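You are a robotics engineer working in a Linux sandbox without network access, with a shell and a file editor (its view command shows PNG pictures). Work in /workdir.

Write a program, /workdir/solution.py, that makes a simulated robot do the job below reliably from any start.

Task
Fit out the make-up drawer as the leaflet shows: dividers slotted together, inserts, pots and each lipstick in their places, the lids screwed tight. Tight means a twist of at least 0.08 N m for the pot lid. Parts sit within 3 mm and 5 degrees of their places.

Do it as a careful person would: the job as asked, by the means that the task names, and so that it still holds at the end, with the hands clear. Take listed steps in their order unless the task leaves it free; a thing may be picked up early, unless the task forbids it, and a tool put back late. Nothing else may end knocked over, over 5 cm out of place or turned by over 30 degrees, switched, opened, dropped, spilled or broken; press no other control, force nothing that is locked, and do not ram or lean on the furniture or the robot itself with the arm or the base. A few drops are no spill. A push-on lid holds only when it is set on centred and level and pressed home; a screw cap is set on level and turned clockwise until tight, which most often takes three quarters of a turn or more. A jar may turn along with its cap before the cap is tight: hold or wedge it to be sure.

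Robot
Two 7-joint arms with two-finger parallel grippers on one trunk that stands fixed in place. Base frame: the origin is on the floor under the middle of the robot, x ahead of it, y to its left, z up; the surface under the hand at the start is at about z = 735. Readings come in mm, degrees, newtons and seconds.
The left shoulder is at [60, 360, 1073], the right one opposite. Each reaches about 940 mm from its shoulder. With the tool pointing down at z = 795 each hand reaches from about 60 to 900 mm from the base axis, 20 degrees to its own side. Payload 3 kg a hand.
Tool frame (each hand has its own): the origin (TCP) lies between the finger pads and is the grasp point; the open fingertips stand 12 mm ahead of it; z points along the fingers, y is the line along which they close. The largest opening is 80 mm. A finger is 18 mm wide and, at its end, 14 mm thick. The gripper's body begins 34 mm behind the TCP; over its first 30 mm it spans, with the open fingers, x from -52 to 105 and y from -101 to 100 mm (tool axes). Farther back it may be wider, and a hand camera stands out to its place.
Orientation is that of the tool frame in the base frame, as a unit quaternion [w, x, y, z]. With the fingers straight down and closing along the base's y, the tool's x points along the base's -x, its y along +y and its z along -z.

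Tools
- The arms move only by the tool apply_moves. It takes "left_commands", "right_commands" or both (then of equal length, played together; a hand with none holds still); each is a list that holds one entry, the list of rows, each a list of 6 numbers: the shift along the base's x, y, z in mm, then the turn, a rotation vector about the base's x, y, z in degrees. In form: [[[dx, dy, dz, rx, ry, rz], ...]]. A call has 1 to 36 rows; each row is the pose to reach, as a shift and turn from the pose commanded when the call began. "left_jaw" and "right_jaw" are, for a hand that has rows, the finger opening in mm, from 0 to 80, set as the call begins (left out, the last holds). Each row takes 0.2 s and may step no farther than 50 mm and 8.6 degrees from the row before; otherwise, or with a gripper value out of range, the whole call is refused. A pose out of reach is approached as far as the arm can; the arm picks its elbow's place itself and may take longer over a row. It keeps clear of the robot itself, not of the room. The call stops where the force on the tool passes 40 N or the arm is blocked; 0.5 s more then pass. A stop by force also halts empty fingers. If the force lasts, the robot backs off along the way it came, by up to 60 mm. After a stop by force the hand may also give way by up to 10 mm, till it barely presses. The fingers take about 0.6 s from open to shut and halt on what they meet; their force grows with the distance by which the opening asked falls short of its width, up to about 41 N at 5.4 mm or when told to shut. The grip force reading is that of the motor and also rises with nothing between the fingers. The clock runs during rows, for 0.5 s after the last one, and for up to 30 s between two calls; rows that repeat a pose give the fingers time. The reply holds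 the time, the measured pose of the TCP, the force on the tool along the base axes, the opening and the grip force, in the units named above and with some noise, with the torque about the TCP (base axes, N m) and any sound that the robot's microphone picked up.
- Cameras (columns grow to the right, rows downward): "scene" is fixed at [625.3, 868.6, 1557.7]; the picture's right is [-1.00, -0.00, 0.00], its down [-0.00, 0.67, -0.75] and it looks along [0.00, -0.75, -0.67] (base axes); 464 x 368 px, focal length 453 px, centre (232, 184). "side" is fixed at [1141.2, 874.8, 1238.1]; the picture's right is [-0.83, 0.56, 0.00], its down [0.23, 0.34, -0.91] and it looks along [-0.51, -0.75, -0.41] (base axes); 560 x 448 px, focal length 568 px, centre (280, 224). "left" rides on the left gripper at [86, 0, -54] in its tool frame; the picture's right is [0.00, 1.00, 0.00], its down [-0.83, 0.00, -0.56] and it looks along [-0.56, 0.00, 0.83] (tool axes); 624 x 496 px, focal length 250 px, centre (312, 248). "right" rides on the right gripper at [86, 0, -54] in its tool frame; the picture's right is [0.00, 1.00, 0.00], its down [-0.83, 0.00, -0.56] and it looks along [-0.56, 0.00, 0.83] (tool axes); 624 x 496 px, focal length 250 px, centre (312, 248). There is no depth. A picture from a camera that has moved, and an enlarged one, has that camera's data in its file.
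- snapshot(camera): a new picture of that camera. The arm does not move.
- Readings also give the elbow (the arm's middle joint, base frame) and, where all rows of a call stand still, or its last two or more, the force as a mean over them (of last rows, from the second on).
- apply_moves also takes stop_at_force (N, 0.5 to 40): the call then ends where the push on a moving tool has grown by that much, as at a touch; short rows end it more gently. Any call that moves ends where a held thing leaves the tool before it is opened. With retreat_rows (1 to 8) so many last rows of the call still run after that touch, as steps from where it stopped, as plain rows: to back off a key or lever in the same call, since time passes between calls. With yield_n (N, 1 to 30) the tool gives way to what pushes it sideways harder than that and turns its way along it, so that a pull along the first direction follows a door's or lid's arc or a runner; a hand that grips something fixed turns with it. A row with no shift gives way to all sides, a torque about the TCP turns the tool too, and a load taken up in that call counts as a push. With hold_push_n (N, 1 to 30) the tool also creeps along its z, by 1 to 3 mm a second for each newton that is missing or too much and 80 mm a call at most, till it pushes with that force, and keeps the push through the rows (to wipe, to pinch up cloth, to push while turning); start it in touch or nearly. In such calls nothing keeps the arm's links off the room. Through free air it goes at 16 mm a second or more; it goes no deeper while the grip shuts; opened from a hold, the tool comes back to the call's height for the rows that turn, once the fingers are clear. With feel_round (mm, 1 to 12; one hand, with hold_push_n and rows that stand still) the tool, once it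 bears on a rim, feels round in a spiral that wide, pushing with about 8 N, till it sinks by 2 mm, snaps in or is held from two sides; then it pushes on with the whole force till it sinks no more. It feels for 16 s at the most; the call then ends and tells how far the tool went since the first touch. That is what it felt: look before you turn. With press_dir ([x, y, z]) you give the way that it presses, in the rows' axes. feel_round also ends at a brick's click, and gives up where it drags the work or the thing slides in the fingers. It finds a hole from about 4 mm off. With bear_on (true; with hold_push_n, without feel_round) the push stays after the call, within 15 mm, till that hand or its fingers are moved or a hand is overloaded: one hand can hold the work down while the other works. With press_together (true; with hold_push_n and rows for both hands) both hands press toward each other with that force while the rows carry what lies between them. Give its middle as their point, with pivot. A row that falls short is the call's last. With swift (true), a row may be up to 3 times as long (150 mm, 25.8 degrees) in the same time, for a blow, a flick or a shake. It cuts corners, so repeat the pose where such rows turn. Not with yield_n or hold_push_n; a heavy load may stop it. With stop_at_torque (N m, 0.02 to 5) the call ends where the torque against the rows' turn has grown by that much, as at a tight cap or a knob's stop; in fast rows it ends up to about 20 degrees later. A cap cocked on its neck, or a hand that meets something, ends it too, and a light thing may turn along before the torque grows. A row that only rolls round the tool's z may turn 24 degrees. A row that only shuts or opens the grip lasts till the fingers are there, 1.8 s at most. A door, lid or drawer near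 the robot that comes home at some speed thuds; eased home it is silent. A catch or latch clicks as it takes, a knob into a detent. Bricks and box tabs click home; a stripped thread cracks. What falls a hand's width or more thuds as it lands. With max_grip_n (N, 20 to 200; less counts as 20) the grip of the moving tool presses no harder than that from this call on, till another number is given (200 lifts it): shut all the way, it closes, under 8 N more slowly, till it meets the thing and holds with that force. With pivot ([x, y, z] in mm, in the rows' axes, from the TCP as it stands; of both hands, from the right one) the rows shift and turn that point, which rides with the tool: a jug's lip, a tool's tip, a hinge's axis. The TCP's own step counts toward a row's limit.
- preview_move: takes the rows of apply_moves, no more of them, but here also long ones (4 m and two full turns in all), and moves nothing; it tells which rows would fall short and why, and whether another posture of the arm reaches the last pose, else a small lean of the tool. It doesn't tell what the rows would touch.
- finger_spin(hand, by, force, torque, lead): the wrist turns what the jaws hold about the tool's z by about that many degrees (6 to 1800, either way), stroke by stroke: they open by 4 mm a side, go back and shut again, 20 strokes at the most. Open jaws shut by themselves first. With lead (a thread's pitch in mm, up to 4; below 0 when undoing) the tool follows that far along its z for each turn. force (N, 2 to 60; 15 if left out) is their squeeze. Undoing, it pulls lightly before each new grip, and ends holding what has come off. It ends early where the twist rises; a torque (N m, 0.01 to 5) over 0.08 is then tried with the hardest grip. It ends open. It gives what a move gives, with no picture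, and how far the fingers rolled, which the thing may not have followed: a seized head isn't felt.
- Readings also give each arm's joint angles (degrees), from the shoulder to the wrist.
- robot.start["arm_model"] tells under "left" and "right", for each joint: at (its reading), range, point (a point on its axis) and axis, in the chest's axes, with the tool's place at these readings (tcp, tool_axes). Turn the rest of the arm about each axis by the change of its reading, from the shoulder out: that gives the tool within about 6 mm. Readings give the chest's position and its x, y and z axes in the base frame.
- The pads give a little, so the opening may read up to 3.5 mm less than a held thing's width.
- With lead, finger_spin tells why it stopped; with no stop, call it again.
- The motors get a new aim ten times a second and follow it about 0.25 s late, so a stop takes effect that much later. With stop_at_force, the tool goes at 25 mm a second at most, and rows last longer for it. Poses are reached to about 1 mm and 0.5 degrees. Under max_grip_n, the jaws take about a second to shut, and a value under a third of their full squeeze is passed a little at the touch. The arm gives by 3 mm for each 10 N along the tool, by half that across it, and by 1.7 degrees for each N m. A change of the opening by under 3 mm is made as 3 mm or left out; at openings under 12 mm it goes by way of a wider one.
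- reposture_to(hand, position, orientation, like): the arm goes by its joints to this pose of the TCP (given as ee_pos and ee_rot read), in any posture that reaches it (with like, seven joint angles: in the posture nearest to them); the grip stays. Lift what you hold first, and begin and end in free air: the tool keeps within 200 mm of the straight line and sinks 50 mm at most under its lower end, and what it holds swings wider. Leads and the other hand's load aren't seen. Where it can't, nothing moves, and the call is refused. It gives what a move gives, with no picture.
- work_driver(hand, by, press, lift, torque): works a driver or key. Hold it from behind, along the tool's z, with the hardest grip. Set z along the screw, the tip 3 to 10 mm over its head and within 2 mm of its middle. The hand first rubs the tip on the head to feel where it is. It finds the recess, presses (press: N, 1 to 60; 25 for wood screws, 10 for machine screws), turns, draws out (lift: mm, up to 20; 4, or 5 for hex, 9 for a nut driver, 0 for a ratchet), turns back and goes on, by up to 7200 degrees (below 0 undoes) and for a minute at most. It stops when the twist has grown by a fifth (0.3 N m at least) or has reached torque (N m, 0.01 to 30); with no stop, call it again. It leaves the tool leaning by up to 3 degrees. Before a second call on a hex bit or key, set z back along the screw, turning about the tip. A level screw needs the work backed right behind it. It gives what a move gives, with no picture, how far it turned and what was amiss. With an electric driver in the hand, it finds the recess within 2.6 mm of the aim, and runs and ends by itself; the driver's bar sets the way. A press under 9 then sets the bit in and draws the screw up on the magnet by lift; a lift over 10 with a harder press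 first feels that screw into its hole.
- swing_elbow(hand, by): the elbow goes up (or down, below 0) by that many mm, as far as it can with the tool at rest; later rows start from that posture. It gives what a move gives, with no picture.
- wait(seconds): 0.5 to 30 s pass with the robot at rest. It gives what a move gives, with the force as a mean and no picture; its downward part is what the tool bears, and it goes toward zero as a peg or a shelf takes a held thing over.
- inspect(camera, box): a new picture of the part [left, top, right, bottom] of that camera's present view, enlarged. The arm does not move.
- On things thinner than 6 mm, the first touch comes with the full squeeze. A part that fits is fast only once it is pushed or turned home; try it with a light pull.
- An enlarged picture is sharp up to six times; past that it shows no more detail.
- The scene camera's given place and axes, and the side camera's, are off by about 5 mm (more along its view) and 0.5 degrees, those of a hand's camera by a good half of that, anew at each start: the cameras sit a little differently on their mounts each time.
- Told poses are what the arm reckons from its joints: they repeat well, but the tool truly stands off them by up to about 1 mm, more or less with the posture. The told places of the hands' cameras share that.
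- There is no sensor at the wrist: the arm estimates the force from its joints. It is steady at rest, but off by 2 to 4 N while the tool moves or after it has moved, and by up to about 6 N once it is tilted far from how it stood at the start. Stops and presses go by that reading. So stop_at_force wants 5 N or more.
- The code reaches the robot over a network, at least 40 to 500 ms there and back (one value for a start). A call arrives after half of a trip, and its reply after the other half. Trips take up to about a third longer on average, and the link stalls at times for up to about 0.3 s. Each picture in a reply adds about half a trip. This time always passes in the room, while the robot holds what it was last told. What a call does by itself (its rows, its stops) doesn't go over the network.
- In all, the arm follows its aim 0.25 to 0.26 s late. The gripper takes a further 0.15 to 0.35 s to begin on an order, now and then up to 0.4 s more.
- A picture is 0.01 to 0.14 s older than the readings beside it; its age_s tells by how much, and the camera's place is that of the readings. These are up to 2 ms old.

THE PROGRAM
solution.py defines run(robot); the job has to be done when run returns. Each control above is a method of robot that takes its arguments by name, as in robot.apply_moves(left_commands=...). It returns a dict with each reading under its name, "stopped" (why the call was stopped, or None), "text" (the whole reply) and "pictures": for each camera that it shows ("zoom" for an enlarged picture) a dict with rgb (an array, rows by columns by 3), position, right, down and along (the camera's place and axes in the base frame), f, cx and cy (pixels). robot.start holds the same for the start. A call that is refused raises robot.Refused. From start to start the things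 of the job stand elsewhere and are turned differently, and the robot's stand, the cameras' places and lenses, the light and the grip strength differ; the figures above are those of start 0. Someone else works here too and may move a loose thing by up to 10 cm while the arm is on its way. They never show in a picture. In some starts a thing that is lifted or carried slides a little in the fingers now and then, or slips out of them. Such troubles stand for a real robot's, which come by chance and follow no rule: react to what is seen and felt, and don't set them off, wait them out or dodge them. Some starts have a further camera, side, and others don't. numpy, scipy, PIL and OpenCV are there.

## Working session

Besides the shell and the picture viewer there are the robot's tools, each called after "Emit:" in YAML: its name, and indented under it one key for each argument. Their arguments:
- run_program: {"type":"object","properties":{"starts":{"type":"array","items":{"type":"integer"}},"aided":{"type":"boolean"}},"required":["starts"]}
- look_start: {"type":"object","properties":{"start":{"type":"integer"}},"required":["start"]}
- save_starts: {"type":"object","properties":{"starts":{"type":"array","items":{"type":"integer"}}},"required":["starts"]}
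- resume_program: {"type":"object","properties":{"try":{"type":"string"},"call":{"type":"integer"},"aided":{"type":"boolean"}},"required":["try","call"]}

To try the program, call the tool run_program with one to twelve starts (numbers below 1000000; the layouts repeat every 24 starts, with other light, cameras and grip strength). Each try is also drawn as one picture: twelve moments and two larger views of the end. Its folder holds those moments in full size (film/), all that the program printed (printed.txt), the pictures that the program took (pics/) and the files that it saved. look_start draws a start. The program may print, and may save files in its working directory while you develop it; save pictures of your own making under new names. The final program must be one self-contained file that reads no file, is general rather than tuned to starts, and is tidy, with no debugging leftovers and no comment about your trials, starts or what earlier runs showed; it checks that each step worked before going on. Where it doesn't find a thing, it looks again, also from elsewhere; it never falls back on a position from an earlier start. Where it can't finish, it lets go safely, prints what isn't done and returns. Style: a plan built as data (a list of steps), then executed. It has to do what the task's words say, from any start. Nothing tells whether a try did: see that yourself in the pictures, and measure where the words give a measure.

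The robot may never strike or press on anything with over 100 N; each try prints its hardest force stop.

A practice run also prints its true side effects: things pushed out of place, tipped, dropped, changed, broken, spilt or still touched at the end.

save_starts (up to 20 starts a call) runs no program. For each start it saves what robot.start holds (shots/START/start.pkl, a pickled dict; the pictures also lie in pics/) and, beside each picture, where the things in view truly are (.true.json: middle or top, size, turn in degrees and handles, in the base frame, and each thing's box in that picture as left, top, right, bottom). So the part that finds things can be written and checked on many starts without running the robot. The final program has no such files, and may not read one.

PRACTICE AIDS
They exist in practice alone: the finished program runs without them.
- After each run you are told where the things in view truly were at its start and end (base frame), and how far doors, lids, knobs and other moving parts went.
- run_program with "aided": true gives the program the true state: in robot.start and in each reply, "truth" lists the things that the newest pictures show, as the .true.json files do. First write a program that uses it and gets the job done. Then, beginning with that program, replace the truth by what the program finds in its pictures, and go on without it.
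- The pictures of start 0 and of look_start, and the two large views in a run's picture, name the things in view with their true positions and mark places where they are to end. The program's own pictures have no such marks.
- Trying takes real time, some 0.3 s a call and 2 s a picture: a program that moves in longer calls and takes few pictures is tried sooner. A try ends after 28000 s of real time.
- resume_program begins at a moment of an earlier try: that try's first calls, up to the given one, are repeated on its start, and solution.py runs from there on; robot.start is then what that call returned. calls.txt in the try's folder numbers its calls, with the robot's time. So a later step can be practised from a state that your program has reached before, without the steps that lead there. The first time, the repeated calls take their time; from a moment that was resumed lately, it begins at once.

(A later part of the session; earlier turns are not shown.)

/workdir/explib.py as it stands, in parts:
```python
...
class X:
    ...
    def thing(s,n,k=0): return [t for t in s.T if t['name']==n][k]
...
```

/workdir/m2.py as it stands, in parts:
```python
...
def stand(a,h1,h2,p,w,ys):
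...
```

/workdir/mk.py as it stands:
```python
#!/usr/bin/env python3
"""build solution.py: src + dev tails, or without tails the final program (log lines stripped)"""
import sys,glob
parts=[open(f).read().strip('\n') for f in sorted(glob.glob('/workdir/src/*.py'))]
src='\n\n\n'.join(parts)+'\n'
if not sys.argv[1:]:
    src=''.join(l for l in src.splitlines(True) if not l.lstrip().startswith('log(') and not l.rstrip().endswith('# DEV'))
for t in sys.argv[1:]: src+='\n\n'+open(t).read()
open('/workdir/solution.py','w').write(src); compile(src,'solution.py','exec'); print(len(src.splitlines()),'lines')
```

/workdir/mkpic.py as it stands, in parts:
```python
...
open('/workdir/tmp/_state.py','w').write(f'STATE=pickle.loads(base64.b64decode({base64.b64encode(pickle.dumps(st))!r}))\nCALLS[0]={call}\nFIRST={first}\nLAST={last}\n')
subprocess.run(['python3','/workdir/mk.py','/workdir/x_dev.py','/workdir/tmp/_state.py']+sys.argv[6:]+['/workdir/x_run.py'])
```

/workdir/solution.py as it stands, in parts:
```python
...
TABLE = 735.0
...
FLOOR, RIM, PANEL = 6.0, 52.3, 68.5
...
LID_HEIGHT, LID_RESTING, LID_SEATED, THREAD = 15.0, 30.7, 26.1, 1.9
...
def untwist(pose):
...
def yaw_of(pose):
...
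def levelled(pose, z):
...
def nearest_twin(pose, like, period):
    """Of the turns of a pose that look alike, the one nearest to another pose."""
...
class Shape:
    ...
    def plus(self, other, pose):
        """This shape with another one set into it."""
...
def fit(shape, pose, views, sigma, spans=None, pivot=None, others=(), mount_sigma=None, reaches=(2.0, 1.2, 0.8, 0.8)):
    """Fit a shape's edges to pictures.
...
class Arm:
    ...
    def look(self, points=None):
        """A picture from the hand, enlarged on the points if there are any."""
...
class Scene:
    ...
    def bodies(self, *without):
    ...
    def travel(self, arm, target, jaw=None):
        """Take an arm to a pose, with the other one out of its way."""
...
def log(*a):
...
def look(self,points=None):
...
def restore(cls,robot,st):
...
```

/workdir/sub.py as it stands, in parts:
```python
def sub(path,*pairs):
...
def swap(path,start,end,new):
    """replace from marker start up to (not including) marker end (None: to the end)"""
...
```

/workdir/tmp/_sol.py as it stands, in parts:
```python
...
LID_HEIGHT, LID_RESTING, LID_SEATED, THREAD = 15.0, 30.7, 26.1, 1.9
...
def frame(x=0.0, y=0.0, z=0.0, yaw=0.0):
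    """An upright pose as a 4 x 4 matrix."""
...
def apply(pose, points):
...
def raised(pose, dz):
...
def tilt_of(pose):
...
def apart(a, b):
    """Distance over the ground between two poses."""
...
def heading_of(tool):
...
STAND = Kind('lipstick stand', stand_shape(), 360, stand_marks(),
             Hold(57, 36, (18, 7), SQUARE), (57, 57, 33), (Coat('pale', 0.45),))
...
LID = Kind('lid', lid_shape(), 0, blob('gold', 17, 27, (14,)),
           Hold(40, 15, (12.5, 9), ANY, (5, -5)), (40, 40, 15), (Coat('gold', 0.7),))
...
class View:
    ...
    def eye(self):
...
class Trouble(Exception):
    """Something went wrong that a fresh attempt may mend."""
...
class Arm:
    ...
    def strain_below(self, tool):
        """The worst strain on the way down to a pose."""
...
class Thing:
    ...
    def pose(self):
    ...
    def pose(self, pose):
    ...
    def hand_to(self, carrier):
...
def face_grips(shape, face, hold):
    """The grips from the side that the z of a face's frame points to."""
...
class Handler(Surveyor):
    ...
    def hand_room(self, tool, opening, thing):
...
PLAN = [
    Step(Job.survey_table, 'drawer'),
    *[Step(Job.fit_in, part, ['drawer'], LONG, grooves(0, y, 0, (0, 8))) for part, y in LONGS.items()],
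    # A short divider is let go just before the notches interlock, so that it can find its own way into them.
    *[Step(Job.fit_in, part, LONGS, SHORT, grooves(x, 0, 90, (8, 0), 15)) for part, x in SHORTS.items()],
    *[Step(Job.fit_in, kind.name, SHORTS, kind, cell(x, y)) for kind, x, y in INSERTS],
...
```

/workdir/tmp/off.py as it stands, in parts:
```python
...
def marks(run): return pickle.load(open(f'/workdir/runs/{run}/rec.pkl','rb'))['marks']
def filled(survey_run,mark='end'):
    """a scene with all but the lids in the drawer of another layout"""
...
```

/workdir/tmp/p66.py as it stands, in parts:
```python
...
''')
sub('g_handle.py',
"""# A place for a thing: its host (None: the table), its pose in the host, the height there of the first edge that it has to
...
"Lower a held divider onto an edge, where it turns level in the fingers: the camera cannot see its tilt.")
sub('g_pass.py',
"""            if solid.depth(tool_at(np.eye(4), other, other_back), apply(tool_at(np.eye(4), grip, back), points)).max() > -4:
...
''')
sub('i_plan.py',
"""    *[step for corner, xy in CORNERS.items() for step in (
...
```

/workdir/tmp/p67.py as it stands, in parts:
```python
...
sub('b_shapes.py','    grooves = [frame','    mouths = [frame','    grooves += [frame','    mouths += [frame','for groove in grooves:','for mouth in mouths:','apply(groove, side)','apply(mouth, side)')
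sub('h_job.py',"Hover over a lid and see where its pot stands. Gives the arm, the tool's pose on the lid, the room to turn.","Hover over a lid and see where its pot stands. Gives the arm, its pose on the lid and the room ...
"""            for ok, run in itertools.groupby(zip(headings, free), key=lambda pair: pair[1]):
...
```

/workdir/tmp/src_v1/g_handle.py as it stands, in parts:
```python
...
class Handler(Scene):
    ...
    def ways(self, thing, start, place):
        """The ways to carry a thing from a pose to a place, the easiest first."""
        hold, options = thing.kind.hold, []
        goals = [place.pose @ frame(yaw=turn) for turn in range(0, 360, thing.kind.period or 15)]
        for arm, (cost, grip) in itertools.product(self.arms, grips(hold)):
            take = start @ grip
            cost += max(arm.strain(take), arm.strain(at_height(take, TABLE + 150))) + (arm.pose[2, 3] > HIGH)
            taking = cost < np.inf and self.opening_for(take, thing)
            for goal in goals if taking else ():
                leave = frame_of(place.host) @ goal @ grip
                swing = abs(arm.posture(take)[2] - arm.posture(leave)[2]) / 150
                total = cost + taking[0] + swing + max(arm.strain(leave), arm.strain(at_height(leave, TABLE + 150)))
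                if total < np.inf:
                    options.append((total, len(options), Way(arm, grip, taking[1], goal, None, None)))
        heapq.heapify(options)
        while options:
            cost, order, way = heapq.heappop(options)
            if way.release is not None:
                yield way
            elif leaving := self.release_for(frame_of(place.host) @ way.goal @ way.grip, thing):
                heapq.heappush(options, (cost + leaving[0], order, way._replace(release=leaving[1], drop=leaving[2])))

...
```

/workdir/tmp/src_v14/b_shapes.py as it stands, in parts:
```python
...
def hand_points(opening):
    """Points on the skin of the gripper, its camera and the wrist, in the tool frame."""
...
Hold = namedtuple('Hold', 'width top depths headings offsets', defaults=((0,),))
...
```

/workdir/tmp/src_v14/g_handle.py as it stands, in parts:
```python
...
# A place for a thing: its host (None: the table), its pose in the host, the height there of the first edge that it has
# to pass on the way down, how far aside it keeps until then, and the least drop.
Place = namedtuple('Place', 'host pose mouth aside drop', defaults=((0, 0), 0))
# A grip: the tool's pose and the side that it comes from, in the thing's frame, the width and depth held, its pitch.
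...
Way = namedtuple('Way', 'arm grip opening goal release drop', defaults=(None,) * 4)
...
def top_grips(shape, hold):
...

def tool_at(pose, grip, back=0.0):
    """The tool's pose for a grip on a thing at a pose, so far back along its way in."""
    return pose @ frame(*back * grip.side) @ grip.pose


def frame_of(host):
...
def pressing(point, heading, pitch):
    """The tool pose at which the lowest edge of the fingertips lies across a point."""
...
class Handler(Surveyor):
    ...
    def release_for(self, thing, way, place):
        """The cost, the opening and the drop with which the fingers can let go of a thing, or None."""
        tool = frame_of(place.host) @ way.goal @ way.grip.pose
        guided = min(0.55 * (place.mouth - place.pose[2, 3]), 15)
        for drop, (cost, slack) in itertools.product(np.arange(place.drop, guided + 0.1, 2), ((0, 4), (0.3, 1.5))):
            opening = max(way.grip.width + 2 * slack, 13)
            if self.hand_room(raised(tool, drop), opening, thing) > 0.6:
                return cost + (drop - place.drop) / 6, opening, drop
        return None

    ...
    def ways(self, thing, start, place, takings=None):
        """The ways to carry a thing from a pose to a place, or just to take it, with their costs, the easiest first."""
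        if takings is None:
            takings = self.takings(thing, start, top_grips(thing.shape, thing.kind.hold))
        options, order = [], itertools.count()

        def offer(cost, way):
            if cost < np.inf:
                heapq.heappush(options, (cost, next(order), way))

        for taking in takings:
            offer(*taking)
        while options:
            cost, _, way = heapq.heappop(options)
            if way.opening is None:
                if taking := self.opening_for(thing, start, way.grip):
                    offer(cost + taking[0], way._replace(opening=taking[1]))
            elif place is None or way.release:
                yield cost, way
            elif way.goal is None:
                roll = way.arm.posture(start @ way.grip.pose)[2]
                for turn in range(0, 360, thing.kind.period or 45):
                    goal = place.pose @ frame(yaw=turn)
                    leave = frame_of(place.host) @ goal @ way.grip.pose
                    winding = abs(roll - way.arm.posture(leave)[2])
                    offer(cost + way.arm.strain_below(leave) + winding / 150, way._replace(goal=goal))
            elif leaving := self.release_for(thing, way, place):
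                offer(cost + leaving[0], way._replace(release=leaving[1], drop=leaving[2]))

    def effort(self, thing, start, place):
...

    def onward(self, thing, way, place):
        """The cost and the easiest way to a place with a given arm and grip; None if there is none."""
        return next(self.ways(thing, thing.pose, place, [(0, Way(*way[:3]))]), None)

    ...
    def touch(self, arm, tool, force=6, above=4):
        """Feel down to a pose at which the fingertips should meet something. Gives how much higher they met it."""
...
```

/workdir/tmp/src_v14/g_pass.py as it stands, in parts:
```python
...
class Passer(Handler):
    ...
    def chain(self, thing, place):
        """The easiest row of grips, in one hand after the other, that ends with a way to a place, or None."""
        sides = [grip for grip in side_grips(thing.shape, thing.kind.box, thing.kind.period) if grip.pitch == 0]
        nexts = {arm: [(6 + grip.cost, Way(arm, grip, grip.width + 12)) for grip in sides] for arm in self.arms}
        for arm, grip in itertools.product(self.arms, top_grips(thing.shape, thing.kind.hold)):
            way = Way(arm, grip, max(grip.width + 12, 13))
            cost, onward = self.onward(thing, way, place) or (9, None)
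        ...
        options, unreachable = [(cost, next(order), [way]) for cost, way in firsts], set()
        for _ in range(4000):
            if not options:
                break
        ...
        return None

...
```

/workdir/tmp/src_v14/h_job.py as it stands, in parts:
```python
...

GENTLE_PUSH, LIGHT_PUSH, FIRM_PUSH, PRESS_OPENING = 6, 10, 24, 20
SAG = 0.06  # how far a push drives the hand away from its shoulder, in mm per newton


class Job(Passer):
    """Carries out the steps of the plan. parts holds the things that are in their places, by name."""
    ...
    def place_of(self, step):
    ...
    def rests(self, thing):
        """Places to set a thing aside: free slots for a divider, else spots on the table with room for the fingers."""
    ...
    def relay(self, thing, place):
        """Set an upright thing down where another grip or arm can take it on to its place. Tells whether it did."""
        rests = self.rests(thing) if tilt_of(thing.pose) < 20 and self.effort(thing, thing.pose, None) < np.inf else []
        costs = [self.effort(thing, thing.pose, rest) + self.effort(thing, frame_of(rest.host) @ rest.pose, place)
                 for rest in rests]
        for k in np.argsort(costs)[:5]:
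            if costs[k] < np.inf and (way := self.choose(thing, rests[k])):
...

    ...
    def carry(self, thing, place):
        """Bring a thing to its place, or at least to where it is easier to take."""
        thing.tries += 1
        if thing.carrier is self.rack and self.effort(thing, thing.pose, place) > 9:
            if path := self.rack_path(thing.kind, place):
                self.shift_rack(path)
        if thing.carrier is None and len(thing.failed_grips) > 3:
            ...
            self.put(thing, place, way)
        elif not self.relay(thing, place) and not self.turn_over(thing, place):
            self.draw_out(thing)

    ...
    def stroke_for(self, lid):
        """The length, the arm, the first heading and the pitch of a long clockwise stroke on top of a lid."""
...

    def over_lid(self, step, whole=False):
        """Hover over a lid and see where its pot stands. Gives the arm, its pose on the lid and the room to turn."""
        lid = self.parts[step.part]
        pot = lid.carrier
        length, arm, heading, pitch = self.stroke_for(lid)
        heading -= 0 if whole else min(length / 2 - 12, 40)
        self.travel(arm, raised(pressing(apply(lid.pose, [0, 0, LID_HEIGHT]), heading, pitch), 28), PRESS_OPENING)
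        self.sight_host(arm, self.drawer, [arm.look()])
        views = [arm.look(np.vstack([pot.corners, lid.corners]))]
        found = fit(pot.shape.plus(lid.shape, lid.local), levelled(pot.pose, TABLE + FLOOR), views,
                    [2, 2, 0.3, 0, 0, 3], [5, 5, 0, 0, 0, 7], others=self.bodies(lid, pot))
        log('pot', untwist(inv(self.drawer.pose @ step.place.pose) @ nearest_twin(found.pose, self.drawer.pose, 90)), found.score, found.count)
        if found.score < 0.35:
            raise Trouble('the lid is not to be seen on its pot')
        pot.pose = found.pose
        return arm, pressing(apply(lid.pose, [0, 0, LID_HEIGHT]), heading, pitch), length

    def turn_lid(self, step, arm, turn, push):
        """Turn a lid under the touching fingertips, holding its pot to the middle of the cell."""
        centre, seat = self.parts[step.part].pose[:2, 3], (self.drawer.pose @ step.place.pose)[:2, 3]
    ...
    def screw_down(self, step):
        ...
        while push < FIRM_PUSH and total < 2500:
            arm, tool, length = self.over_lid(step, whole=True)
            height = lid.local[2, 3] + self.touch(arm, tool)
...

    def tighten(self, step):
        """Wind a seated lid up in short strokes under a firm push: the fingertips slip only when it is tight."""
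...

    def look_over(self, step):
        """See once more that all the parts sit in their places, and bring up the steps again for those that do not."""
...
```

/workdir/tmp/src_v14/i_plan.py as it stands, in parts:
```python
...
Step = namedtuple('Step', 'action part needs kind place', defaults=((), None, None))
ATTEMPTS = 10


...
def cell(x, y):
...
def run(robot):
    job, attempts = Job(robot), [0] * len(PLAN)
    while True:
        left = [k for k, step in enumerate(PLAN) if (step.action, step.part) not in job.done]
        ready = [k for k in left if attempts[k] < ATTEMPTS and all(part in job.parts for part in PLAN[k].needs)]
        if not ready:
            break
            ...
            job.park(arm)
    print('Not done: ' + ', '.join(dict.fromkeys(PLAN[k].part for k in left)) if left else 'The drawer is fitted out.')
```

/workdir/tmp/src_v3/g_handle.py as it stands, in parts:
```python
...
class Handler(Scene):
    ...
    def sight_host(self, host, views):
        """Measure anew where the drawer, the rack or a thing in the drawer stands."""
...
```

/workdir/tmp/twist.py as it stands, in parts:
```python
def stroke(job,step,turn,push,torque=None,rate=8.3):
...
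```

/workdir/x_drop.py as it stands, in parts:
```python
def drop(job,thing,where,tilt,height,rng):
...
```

```bash
cd /workdir; cp -r src tmp/src_v14; tail -qn1 runs/0{56,59,62,73}_start*/printed.txt | awk '{print $(NF-2)}' | tr '\n' ' '; echo; sed -n 1,41p src/0_head.py; cat sub.py; sed -n 254,300p src/f_scene.py
```

```text
247 227 221 219 223 209 216 214 225 228 242 236 222 305 305 377 203 181 213 180 195 209 191 206 to 167 391 170 189 207 177 448 
"""Fit out the make-up drawer: dividers, inserts, lipsticks, pots and lids, in the leaflet's order.

Lengths are in mm, angles in degrees, forces in newtons. Poses are 4 x 4 matrices in the base frame.
The drawer's frame lies under the middle of its floor, x to the right and y to the back as seen from the knob.
"""
import copy
import heapq
import itertools
from collections import namedtuple
from contextlib import suppress
from functools import cached_property, lru_cache
from operator import itemgetter

import cv2
import numpy as np
from numpy.linalg import inv, norm
from scipy import ndimage
from scipy.optimize import least_squares
from scipy.spatial.transform import Rotation

TABLE = 735.0
HIGH = TABLE + 315
FLOOR, RIM, PANEL = 6.0, 52.3, 68.5
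COLUMNS, ROWS = (-64, 0, 64), (-32, 32)
DIVIDER_HEIGHT, POT_HEIGHT = 28.0, 36.0
GRID = FLOOR + DIVIDER_HEIGHT
LID_HEIGHT, LID_RESTING, LID_SEATED, THREAD = 15.0, 30.7, 26.1, 1.9
RACK_FLOOR, RACK_RIBS, RACK_SLOTS = 10.0, 18.5, (-70, -35, 0, 35, 70)
FINGERTIP = 12.3
MOUNT_SIGMA = np.array([3, 3, 6, 0.35, 0.35, 0.35])
LOOSE_SIGMA = np.array([3, 3, 3, 6, 6, 6])

# Hue with its leeway, then the ranges of saturation and value, all after white balance.
COLOURS = {
    'pink': ((353, 24), (0.12, 0.6), (0.3, 2)), 'teal': ((183, 16), (0.25, 2), (0.05, 2)),
    'purple': ((305, 30), (0.22, 2), (0, 0.55)), 'pale': ((50, 90), (-1, 0.18), (0.68, 2)),
    'red': ((356, 10), (0.55, 2), (0.15, 2)), 'orange': ((20, 9), (0.55, 2), (0.3, 2)),
    'blue': ((223, 14), (0.45, 2), (0.1, 2)), 'black': ((0, 400), (-1, 0.55), (-1, 0.24)),
    'gold': ((45, 13), (0.33, 2), (0.2, 2)), 'wood': ((32, 14), (0.4, 2), (0.05, 2)),
    'lit wood': ((37, 11), (0.18, 0.7), (0.58, 2)),
}
def sub(path,*pairs):
    path='/workdir/src/'+path if '/' not in path else path
    s=open(path).read()
    for a,b in zip(pairs[::2],pairs[1::2]):
        assert a in s,(path,a); s=s.replace(a,b)
    open(path,'w').write(s)
def swap(path,start,end,new):
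    """replace from marker start up to (not including) marker end (None: to the end)"""
    path='/workdir/src/'+path; s=open(path).read(); i=s.index(start); j=len(s) if end is None else s.index(end,i+1)
    open(path,'w').write(s[:i]+new+s[j:])
    def search_host(self, host, views, radius):
        """The best fit of the drawer or the rack, tried at many poses around where it was."""
        ticks = np.arange(-radius, radius + 1, 30)
        starts = [levelled(host.pose, TABLE) @ frame(x, y, 0, yaw) for x, y in lattice(ticks, ticks)
                  for yaw in (-20, -10, 0, 10, 20) if np.hypot(x, y) < radius + 15]
        return max((self.fit_holder(host, start, views, [3, 3, 0, 0, 0, 2], [16, 16, 0, 0, 0, 5]) for start in starts),
                   key=lambda f: f.score * min(f.count, 400) ** 0.5)

    def sight_host(self, arm, host, views):
        """Measure anew where the drawer, the rack or a thing in the drawer stands."""
        level = levelled(host.pose, TABLE if host.carrier is None else TABLE + FLOOR)
        sigma = [3, 3, 1, 0.2, 0.2, 1] if host is self.drawer else [2, 2, 0.7, 0.2, 0.2, 2]
        near, wide = (self.fit_holder(host, level, views, sigma, spans) for spans in (None, [4, 4, 0, 0, 0, 0]))
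        found = wide if wide.score > near.score + 0.04 and wide.count > 0.7 * near.count else near
        log('host', host.kind.name, untwist(inv(level) @ found.pose), found.score, found.count)
        shifted = host.carrier is None and self.search_host(host, views, 0).score > found.score + 0.08
        if found.score > 0.55 and found.count > 25 and not shifted:
            host.pose = found.pose
            return
        holder, back = host.carrier or host, arm.pose
        found = self.search_host(holder, [arm.look()], 0)
        if found.score < 0.55:
            arm.go(at_height(back, max(back[2, 3], TABLE + 220)))
            found = self.search_host(holder, [arm.look()], 120)
        log('host sought', untwist(inv(holder.pose) @ found.pose), found.score, found.count)
        if found.score < 0.55:
            raise Trouble(f'the {holder.kind.name} is not to be seen')
        before, holder.pose = holder.pose, found.pose
        if norm(holder.corners - apply(before, holder.shape.corners), axis=1).max() > 12:
            raise Trouble(f'the {holder.kind.name} has moved')
        arm.go(back)

    def check_drawer(self):
        middle = self.drawer.pose[:3, 3]
        arm = self.nearest_arm(middle)
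        self.sight_host(arm, self.drawer, self.glance(arm, middle, TABLE + 200))

    def gone(self, things, views):
        """Those of the things that the views show not to be where they were."""
        fits = [refit(t.shape, t.pose, views, self.bodies(t)) for t in things]
        log('  watch', [(t.kind.name, round(float(f.score), 2), f.count) for t, f in zip(things, fits) if f.count > 30])
        return [t for t, found in zip(things, fits) if found.count > 30 and found.score < 0.35]

    def free_slots(self, *without):
        taken = [t.local[1, 3] for t in self.riders(self.rack) if t not in without]
        return [y for y in RACK_SLOTS if all(abs(y - other) > 10 for other in taken)]
```

```bash
cd /workdir; cat > tmp/p68.py <<'EOF'
from sub import *
sub('0_head.py','import itertools\n','import itertools\nimport time\n')
sub('g_handle.py','''def tool_at(pose, grip''','''def within(seconds, items):
    """Those of the items that come up before so much time has gone into computing."""
    end = time.process_time() + seconds
    return itertools.takewhile(lambda _: time.process_time() < end, items)


def tool_at(pose, grip''')
sub('g_handle.py','''        options, order = [], itertools.count()

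        def offer''','''        options, order, releases = [], itertools.count(), {}

        def offer''',
'range(0, 360, thing.kind.period or 45)','range(0, 360, thing.kind.period or 15)',
'''            elif leaving := self.release_for(thing, way, place):
                offer(cost + leaving[0], way._replace(release=leaving[1], drop=leaving[2]))
''','''            else:
                key = (way.grip.width, *(way.goal @ way.grip.pose).round(3).flat)
                if key not in releases:
                    releases[key] = self.release_for(thing, way, place)
                if leaving := releases[key]:
                    offer(cost + leaving[0], way._replace(release=leaving[1], drop=leaving[2]))
''',
'''    def onward(self''','''    def placeable(self, thing, place):
        """Whether there is any grip in which an arm could let go of a thing at a place."""
        grips = top_grips(thing.shape, thing.kind.hold)
        return any(self.ways(thing, thing.pose, place, [(0, Way(arm, grip, 0)) for arm in self.arms for grip in grips]))

    def onward(self''')
sub('g_pass.py','for _ in range(4000):','for _ in within(100, range(4000)):')
sub('h_job.py','                 for rest in rests]\n        for k in','                 for rest in within(60, rests)]\n        for k in',
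'''        rests = self.rests(thing) if tilt_of(thing.pose) < 20 and self.effort(thing, thing.pose, None) < np.inf else []
''','''        rests = self.rests(thing) if tilt_of(thing.pose) < 20 and self.effort(thing, thing.pose, None) < np.inf else []
        rests.sort(key=lambda rest: apart(frame_of(rest.host) @ rest.pose, self.drawer.pose))
''',
'''        elif not self.relay(thing, place) and''','''        elif not self.placeable(thing, place):
            raise Trouble(f'the fingers have no room at the place of the {thing.kind.name}')
        elif not self.relay(thing, place) and''')
EOF
PYTHONPATH=. python3 tmp/p68.py; cat > tmp/o3.py <<'EOF'
exec(open('/workdir/tmp/off.py').read())
sc=filled('055_start35')
l=[t for t in sc.things if t.kind is LID][0]
place=sc.place_of(PLAN[17]); pot=place.host; stand=sc.parts[STAND.name]
for sx,sy in [(0,0),(-1.5,-1.5),(-2.5,0),(-2.5,2.5),(-2.5,-2.5)]:
  stand.local=PLAN[8].place.pose@frame(sx,sy); out=[]
  for dx,dy in [(0,0),(1,1),(2,2),(2,-2),(2,0),(-2,2)]:
    pot.local=PLAN[13].place.pose@frame(dx,dy); t=time.time(); c,w=next(sc.ways(l,l.pose,place),(np.inf,None))
    out.append(f'{c:.1f}'+(f'/h{heading_of(pot.pose@w.goal@w.grip.pose):.0f}p{w.grip.pitch}d{w.grip.depth}+{w.drop}' if w else '')+f'({time.time()-t:.0f}s)')
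  print(sx,sy,*out,flush=True)
EOF
timeout 200 python3 tmp/o3.py
```

```text
0 0 3.5/h-6p7d12.5+0.0(1s) inf(3s) inf(3s) inf(3s) inf(3s) 5.9/h-6p28d9+2.0(2s)
-1.5 -1.5 inf(3s) inf(3s) inf(3s) inf(3s) inf(3s) inf(2s)
-2.5 0 inf(3s) inf(3s) inf(3s) inf(3s) inf(3s) inf(3s)
-2.5 2.5 inf(3s) inf(3s) inf(3s) inf(3s) inf(3s) inf(3s)
-2.5 -2.5 inf(3s) inf(3s) inf(3s) inf(3s) inf(3s) inf(3s)
```

```bash
cd /workdir; cat > tmp/o4.py <<'EOF'
exec(open('/workdir/tmp/off.py').read())
sc=filled('055_start35')
l=[t for t in sc.things if t.kind is LID][0]
place=sc.place_of(PLAN[17]); pot=place.host; stand=sc.parts[STAND.name]
stand.local=PLAN[8].place.pose@frame(-1.5,-1.5)
arm=sc.arms[0]; rows=[]
for g in face_grips(LID.shape,np.eye(4),Hold(40,15,(12.5,9,6.5),(0,),(5,-5,0))):
    for turn in range(0,360,5):
        leave=pot.pose@place.pose@frame(yaw=turn)@g.pose
        if arm.strain_below(leave)<np.inf and g.pitch>=0:
            pts=apply(leave,hand_points(43)); best=(99,)
            for t in sc.things:
                if t is l: continue
                c=t.corners; m=((pts>c.min(0)-25)&(pts<c.max(0)+25)).all(1)
                if m.any():
                    d=-t.shape.depth(t.pose,pts[m]); best=min(best,(round(float(d.min()),1),t.kind.name,hand_points(43)[m][d.argmin()].round().tolist()))
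            rows.append((best,round(heading_of(leave)),g.pitch,g.depth,round(g.pose[0,3],1),round(sc.hand_room(raised(leave,2),43,l),1)))
rows.sort(key=lambda r:-r[0][0])
for depth in (12.5,9,6.5):
    for r in [r for r in rows if r[3]==depth][:9]: print(r)
    print()
EOF
timeout 200 python3 tmp/o4.py; sed -n 40,100p src/b_shapes.py
```

```text
((0.0, 'black lipstick', [9.0, -42.0, -17.0]), -6, 14, 12.5, np.float64(-6.5), np.float64(0.4))
((-0.2, 'lipstick stand', [9.0, -36.0, 12.0]), -6, 7, 12.5, np.float64(-5.7), np.float64(-0.2))
((-0.2, 'drawer', [-9.0, -36.0, 12.0]), -1, 7, 12.5, np.float64(-5.7), np.float64(-0.2))
((-0.5, 'drawer', [-9.0, -36.0, 12.0]), -1, 14, 12.5, np.float64(-6.5), np.float64(-0.5))
((-0.9, 'lipstick stand', [9.0, -36.0, 12.0]), -11, 14, 12.5, np.float64(-6.5), np.float64(-0.9))
((-1.1, 'black lipstick', [9.0, -42.0, -17.0]), -6, 21, 12.5, np.float64(-7.2), np.float64(-0.9))
((-1.1, 'black lipstick', [9.0, -42.0, -17.0]), -1, 21, 12.5, np.float64(-7.2), np.float64(-0.7))
((-1.5, 'lipstick stand', [9.0, -36.0, 12.0]), -11, 7, 12.5, np.float64(-5.7), np.float64(-1.5))
((-1.8, 'drawer', [-9.0, -36.0, 12.0]), 4, 7, 12.5, np.float64(-5.7), np.float64(-1.7))

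((0.1, 'black lipstick', [9.0, -39.0, -12.0]), -6, 14, 9, np.float64(-6.9), np.float64(0.1))
((-0.1, 'drawer', [-9.0, -36.0, 12.0]), -1, 7, 9, np.float64(-6.0), np.float64(-0.0))
((-0.2, 'drawer', [-9.0, -36.0, 12.0]), -1, 14, 9, np.float64(-6.9), np.float64(-0.2))
((-0.3, 'drawer', [-9.0, -36.0, 12.0]), -1, 21, 9, np.float64(-7.8), np.float64(-0.3))
((-0.4, 'lipstick stand', [9.0, -36.0, 12.0]), -6, 7, 9, np.float64(-6.0), np.float64(-0.4))
((-0.9, 'drawer', [-9.0, -36.0, 12.0]), 4, 28, 9, np.float64(-8.7), np.float64(-0.1))
((-0.9, 'drawer', [-9.0, -36.0, 12.0]), -6, 28, 9, np.float64(-3.7), np.float64(0.1))
((-1.2, 'lipstick stand', [9.0, -36.0, 12.0]), -11, 14, 9, np.float64(-6.9), np.float64(-0.7))
((-1.3, 'black lipstick', [9.0, -39.0, -12.0]), -6, 21, 9, np.float64(-7.8), np.float64(0.2))

((0.5, 'black lipstick', [9.0, -39.0, -12.0]), -6, 28, 6.5, np.float64(-4.2), np.float64(1.5))
((0.4, 'lipstick stand', [9.0, -36.0, 12.0]), -6, 21, 6.5, np.float64(-8.2), np.float64(1.7))
((0.2, 'drawer', [9.0, 36.0, 4.0]), -96, 28, 6.5, np.float64(-4.2), np.float64(0.3))
((0.0, 'drawer', [-9.0, -36.0, 12.0]), -1, 7, 6.5, np.float64(-6.1), np.float64(0.0))
((0.0, 'drawer', [9.0, 36.0, 12.0]), -86, 28, 6.5, np.float64(0.8), np.float64(0.0))
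((-0.1, 'lipstick stand', [9.0, -36.0, 12.0]), -6, 14, 6.5, np.float64(-7.2), np.float64(1.8))
((-0.1, 'drawer', [-9.0, -36.0, 12.0]), -1, 14, 6.5, np.float64(-7.2), np.float64(-0.1))
((-0.1, 'drawer', [-9.0, -36.0, 12.0]), -1, 21, 6.5, np.float64(-8.2), np.float64(1.6))
((-0.1, 'drawer', [-5.0, -36.0, 12.0]), 9, 28, 6.5, np.float64(-9.2), np.float64(0.3))

    edges = ring(base, 0) + ring(base, RACK_FLOOR) + [e for rib in ribs for e in ring(rib, RACK_RIBS)]
    return Shape([Solid(base, 0, RACK_FLOOR)] + [Solid(rib, 0, RACK_RIBS) for rib in ribs], edges, 4.0)


def stand_shape():
    low, high = rectangle(-28.3, 28.3, -28.3, 0), rectangle(-28.3, 28.3, 0, 28.3)
    edges = ring(square(28.3), 0.3) + ring(high, 39.7) + [e for k, e in enumerate(ring(low, 32.8)) if k != 2]
    edges += posts(low[:2], 0, 33) + posts(high[2:], 0, 40)
    for x, y in itertools.product((-13.5, 13.5), repeat=2):
        edges += ring(square(9.15, x, y), 40 if y > 0 else 33)
    return Shape([Solid(low, 0, 32.8), Solid(high, 0, 39.7)], edges)


def caddy_shape():
    edges = ring(square(28.3), 0.3) + ring(square(28.3), 37.4) + ring(square(25.5), 37.4) + posts(square(27.8), 0, 38)
    return Shape([Solid(square(27.8), 0, 37.4)], edges)


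def pad_shape():
    body, edges = rounded(square(28.5), 0, 32.2, 1.5)
    solids, angles = [body], np.linspace(0.3, np.pi - 0.3, 7)
    for y, side in itertools.product((-18.4, 0, 18.4), (-1, 1)):
        for x, radius in ((27.5, 7.2), (25.5, 9.2)):
            arc = [(side * x, y + radius * np.cos(a), 32 + radius * np.sin(a)) for a in angles]
            edges += zip(arc, arc[1:])
        edges.append(((-25.5, y + 9.2 * side, 32), (25.5, y + 9.2 * side, 32), (0, 9.2 * side, 0)))
    solids += [Solid(disc(9.2, 12), -25.5, 25.5).moved(twist([0, y, 32, 0, 90, 0])) for y in (-18.4, 0, 18.4)]
    return Shape(solids, edges)


def pot_shape():
    edges = ring(square(27.1), 0.3) + ring(square(26.9), 25.3) + posts(square(26.9), 0, 25)
    edges += ring(disc(13.4, 36), POT_HEIGHT) + ring(disc(16.1, 36), 26)
    return Shape([Solid(square(26.9), 0, 25.3), Solid(disc(16), 0, POT_HEIGHT)], edges)


def lipstick_shape():
    (base, base_edges), (cap, cap_edges) = rounded(square(8.5), 0, 18, 1.3), rounded(square(8.45), 18, 50, 1.3)
    return Shape([base, cap], base_edges[:4] + base_edges[8:] + cap_edges, 1.5)


def lid_shape():
    edges = ring(disc(19.85, 48), 0.2) + ring(disc(17.5, 48), 0.2) + ring(disc(19.1, 48), 14.6)
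    return Shape([Solid(disc(19.8), 0, 13.6), Solid(disc(19), 0, 14.6)], edges)


def leaflet_shape():
    """A board that leans back by 30 degrees, its origin under the middle of its lower edge."""
    face = np.array([(-211, 0, 2), (211, 0, 2), (211, 152, 265), (-211, 152, 265)], float)
    board = Solid(rectangle(-211, 211, 0, 155), 0, 265)
    board.planes = np.vstack([board.planes, [0, -0.866, 0.5, 1]])
    return Shape([board], list(zip(face, np.roll(face, -1, 0))), 8.0)


@lru_cache
def hand_shape(opening, whole=False):
    """The gripper in its tool frame, as it blocks its camera's view, or whole, with the camera and the wrist."""
    solids = [Solid(rectangle(-22, 22, -101, 101), -110, -34)]
    for s in (-1, 1):
        for y0, y1, z0, z1 in ((0, 14.5, -10, 12), (5, 21, -20, -10), (11, 27, -34, -20)):
            solids.append(Solid(rectangle(-10, 10, *sorted((s * (opening / 2 + y0), s * (opening / 2 + y1)))), z0, z1))
```

```bash
cd /workdir; cat > tmp/p69.py <<'EOF'
from sub import *
sub('g_handle.py','thing.kind.period or 15','thing.kind.period or 45',
'''how far aside it keeps until then, and the least drop.
Place = namedtuple('Place', 'host pose mouth aside drop', defaults=((0, 0), 0))''',
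'''how far aside it keeps until then, the least drop, and the room for the opened fingers.
Place = namedtuple('Place', 'host pose mouth aside drop room', defaults=((0, 0), 0, 0.6))''',
'opening, thing) > 0.6:','opening, thing) > place.room:')
swap('g_handle.py','    def placeable','    def onward','''    def workable(self, thing, place):
        """A place with as much room asked for as there is: at a pinch, the fingers may ease a loose neighbour aside."""
        takings = [(0, Way(arm, grip, 0)) for arm in self.arms for grip in top_grips(thing.shape, thing.kind.hold)]
        for room in np.arange(place.room, -2.5, -0.6):
            if any(self.ways(thing, thing.pose, place._replace(room=room), takings)):
                return place._replace(room=room)
        raise Trouble(f'the fingers have no room at the place of the {thing.kind.name}')

''')
sub('h_job.py','''        elif not self.placeable(thing, place):
            raise Trouble(f'the fingers have no room at the place of the {thing.kind.name}')
''','',
'''        thing.tries += 1
''','''        thing.tries += 1
        place = self.workable(thing, place)
        log('room', place.room)
''')
swap('h_job.py','    def over_lid','    def turn_lid','''    def over_lid(self, step, whole=False):
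        """Hover over a lid and see where its pot stands."""
        lid = self.parts[step.part]
        pot = lid.carrier
        length, arm, heading, pitch = self.stroke_for(lid)
        heading -= 0 if whole else min(length / 2 - 12, 40)
        self.travel(arm, raised(pressing(apply(lid.pose, [0, 0, LID_HEIGHT]), heading, pitch), 28), PRESS_OPENING)
        self.sight_host(arm, self.drawer, [arm.look()])
        views = [arm.look(np.vstack([pot.corners, lid.corners]))]
        found = fit(pot.shape.plus(lid.shape, lid.local), levelled(pot.pose, TABLE + FLOOR), views,
                    [2, 2, 0.3, 0, 0, 3], [5, 5, 0, 0, 0, 7], others=self.bodies(lid, pot))
        log('pot', untwist(inv(self.drawer.pose @ step.place.pose) @ nearest_twin(found.pose, self.drawer.pose, 90)), found.score, found.count)
        if found.score < 0.35:
            raise Trouble('the lid is not to be seen on its pot')
        pot.pose, goal = found.pose, nearest_twin(self.drawer.pose @ step.place.pose, found.pose, 90)
        tool = pressing(apply(lid.pose, [0, 0, LID_HEIGHT]), heading, pitch)
        return Hover(arm, tool, length, yaw_of(inv(goal) @ pot.pose), apart(goal, pot.pose))

''')
sub('h_job.py','''in mm per newton
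''','''in mm per newton
# A hand over a lid: its pose on the lid, how far it can turn there, and how far the pot is turned and off in its cell.
Hover = namedtuple('Hover', 'arm tool length skew offset')
''','arm, tool, length = self.over_lid(step, whole=True)','arm, tool, length, *_ = self.over_lid(step, whole=True)')
swap('h_job.py','    def tighten','    def look_over','''    def stroke(self, step, hover, turn, push):
        """Make a short stroke on a seated lid, and see what has come of it."""
        self.touch(hover.arm, hover.tool)
        self.turn_lid(step, hover.arm, np.clip(turn, -SHORT_STROKE, SHORT_STROKE), push)
        return self.over_lid(step)

    def tighten(self, step):
        """Wind a seated lid up in short strokes under a firm push: the fingertips slip only when it is tight."""
        hover = self.over_lid(step)
        for _ in range(3):
            hover = self.stroke(step, hover, -SHORT_STROKE, FIRM_PUSH)

    def square_up(self, step):
        """Bring a closed pot, which the tightening has wedged askew, back to the middle of its cell.

        A gentle push turns it back a little too far, so that the last turn is a firm clockwise one. That is lengthened
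        until the pot follows it against the friction of the floor, which shows that the lid is tight."""
        hover, gain = self.over_lid(step), 1
        for _ in range(8):
            if hover.skew < 0.7:
                before, turn = hover.skew, gain * (9 - hover.skew)
                hover = self.stroke(step, hover, turn, GENTLE_PUSH)
                gain = 2 if hover.skew - before < turn / 5 else 1
        before = hover.skew
        for gain in (1, 2.5, 5, 10, 10, 10):
            hover = self.stroke(step, hover, -gain * (max(before, 0.7) + 1.5), FIRM_PUSH)
            if hover.skew < before - 1:
                break
        else:
            self.done -= {(Job.screw_down, step.part), (Job.tighten, step.part)}
            raise Trouble('the pot does not follow its lid')
        for _ in range(3):
            if hover.offset > 1.6:
                hover = self.stroke(step, hover, 0, GENTLE_PUSH)
        if abs(hover.skew) > 3.3 or hover.offset > 2.3:
            raise Trouble('the pot does not end up square in its cell')

''')
sub('h_job.py','GENTLE_PUSH, LIGHT_PUSH, FIRM_PUSH, PRESS_OPENING = 6, 10, 24, 20\n','GENTLE_PUSH, LIGHT_PUSH, FIRM_PUSH = 6, 10, 24\nPRESS_OPENING, SHORT_STROKE = 20, 22\n')
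sub('i_plan.py','ATTEMPTS = 10\n','ATTEMPTS, COMPUTING_TIME = 8, 1500\n','    while True:\n','    for _ in within(COMPUTING_TIME, itertools.count()):\n',
"        left = [k for k, step in enumerate(PLAN) if (step.action, step.part) not in job.done]\n        ready = [k for k in left if attempts[k] < ATTEMPTS and all(part in job.parts for part in PLAN[k].needs)]\n",
"        ready = [k for k, step in enumerate(PLAN) if (step.action, step.part) not in job.done\n                 and attempts[k] < ATTEMPTS and all(part in job.parts for part in step.needs)]\n",
"    print('Not done: ' + ', '.join(dict.fromkeys(PLAN[k].part for k in left)) if left else 'The drawer is fitted out.')",
"    left = dict.fromkeys(step.part for step in PLAN if (step.action, step.part) not in job.done)\n    print('Not done: ' + ', '.join(left) if left else 'The drawer is fitted out.')")
sub('/workdir/x_run.py','        while True:\n','        for _ in within(900,itertools.count()):\n')
EOF
PYTHONPATH=. python3 tmp/p69.py; cat > tmp/o3.py <<'EOF'
exec(open('/workdir/tmp/off.py').read())
sc=filled('055_start35')
l=[t for t in sc.things if t.kind is LID][0]
place=sc.place_of(PLAN[17]); pot=place.host; stand=sc.parts[STAND.name]
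for sx,sy in [(0,0),(-1.5,-1.5),(-2.5,-2.5)]:
  stand.local=PLAN[8].place.pose@frame(sx,sy); out=[]
  for dx,dy in [(0,0),(2,2),(2,-2)]:
    pot.local=PLAN[13].place.pose@frame(dx,dy); t=time.time()
    try: p=sc.workable(l,place)
    except Trouble: out.append('none'); continue
    c,w=next(sc.ways(l,l.pose,p),(np.inf,None))
    out.append(f'r{p.room:.1f} {c:.1f}'+(f'/h{heading_of(pot.pose@w.goal@w.grip.pose):.0f}p{w.grip.pitch}d{w.grip.depth}+{w.drop}' if w else '')+f'({time.time()-t:.0f}s)')
  print(sx,sy,*out,flush=True)
# every step of a few layouts: the room that is found and the time it takes
for run in ('073_start60','073_start63'):
  M=marks(run); out=[]
  for k,s in enumerate(PLAN):
    if s.action is Job.fit_in:
        sc=restore(Job,None,M[f's{k}'][1]); t=time.time()
        th=next(x for x in sc.things if x.kind is s.kind and x not in sc.parts.values())
        out.append(f'{sc.workable(th,sc.place_of(s)).room:.1f}({time.time()-t:.1f})')
  print(run,*out)
EOF
timeout 200 python3 tmp/o3.py; python3 mk.py; python3 tmp/lint.py | grep -v shadows; awk 'length>120' solution.py
```

```text
0 0 r0.6 3.5/h-6p7d12.5+0.0(1s) r-0.6 3.9/h-6p14d9+0.0(3s) r0.0 4.9/h-6p21d9+2.0(3s)
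-1.5 -1.5 r0.0 3.4/h-6p14d12.5+0.0(2s) r-1.2 4.2/h-6p14d9+2.0(4s) r-0.6 5.9/h-6p28d9+2.0(4s)
-2.5 -2.5 r-0.6 4.9/h-6p21d9+2.0(3s) r-1.2 4.2/h-6p14d9+2.0(4s) r-0.6 5.9/h-6p28d9+2.0(4s)
073_start60 0.6(0.0) 0.6(0.1) 0.6(0.0) 0.6(0.0) 0.6(0.0) 0.6(0.1) 0.6(0.0) 0.6(0.0) 0.6(0.1) 0.6(0.1) 0.6(0.1) 0.6(0.6) 0.6(0.1) 0.6(0.2) 0.6(0.2) 0.6(0.2) 0.6(0.9) 0.6(1.1) 0.6(1.1) 0.6(1.1)
073_start63 0.6(0.0) 0.6(0.1) 0.6(0.0) 0.6(0.0) 0.6(0.0) 0.6(0.2) 0.6(0.0) 0.6(0.1) 0.6(0.0) 0.6(0.0) 0.6(0.1) 0.6(0.3) 0.6(0.1) 0.6(0.2) 0.6(0.2) 0.6(0.3) 0.6(0.5) 0.6(1.2) 0.6(1.1) 0.6(1.4)
2408 lines
unused globals ['run']
unused locals scan {'score'}
unused locals look_over {'step'}
unread attrs set()
```

```bash
cd /workdir; nproc; free -g | head -2; ls -d runs/0{45,46,47,56,59,62,73}_start* | sed 's/.*start//' | awk '{print $1%24}' | sort -n | uniq -c | awk '{printf "%s:%s ",$2,$1}'; echo; cat > tmp/o5.py <<'EOF'
exec(open('/workdir/tmp/off.py').read())
sc=filled('055_start35')
lids=[t for t in sc.things if t.kind is LID]; stand=sc.parts[STAND.name]
for l,k in zip(lids,(17,21,25,29)):
    l.hand_to(sc.place_of(PLAN[k]).host); l.local=frame(z=LID_SEATED)
for sx,sy in [(0,0),(-2.5,-2.5)]:
  stand.local=PLAN[8].place.pose@frame(sx,sy)
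  for dx,dy in [(0,0),(2,2),(-2,2)]:
    lids[0].carrier.local=PLAN[13].place.pose@frame(dx,dy)
    print([(lambda b:(int(b[0]),b[1].side,b[3]))(sc.stroke_for(l)) for l in lids])
EOF
timeout 100 python3 tmp/o5.py; python3 mk.py x_dev.py x_run.py
```

```text
2
               total        used        free      shared  buff/cache   available
Mem:               3           0           3           0           0           3
0:3 1:1 2:2 3:1 4:3 5:3 6:2 7:2 8:1 9:3 10:3 11:1 12:1 13:2 14:1 15:3 16:3 17:3 18:3 19:2 20:2 21:4 22:3 23:4 
[(120, 'left', 7), (280, 'left', 0), (280, 'left', 0), (280, 'left', 0)]
[(144, 'left', 17), (280, 'left', 0), (280, 'left', 0), (280, 'left', 0)]
[(136, 'left', 17), (280, 'left', 0), (280, 'left', 0), (280, 'left', 0)]
[(120, 'left', 7), (280, 'left', 0), (280, 'left', 0), (280, 'left', 0)]
[(144, 'left', 17), (280, 'left', 0), (280, 'left', 0), (280, 'left', 0)]
[(136, 'left', 17), (280, 'left', 0), (280, 'left', 0), (280, 'left', 0)]
2515 lines
```

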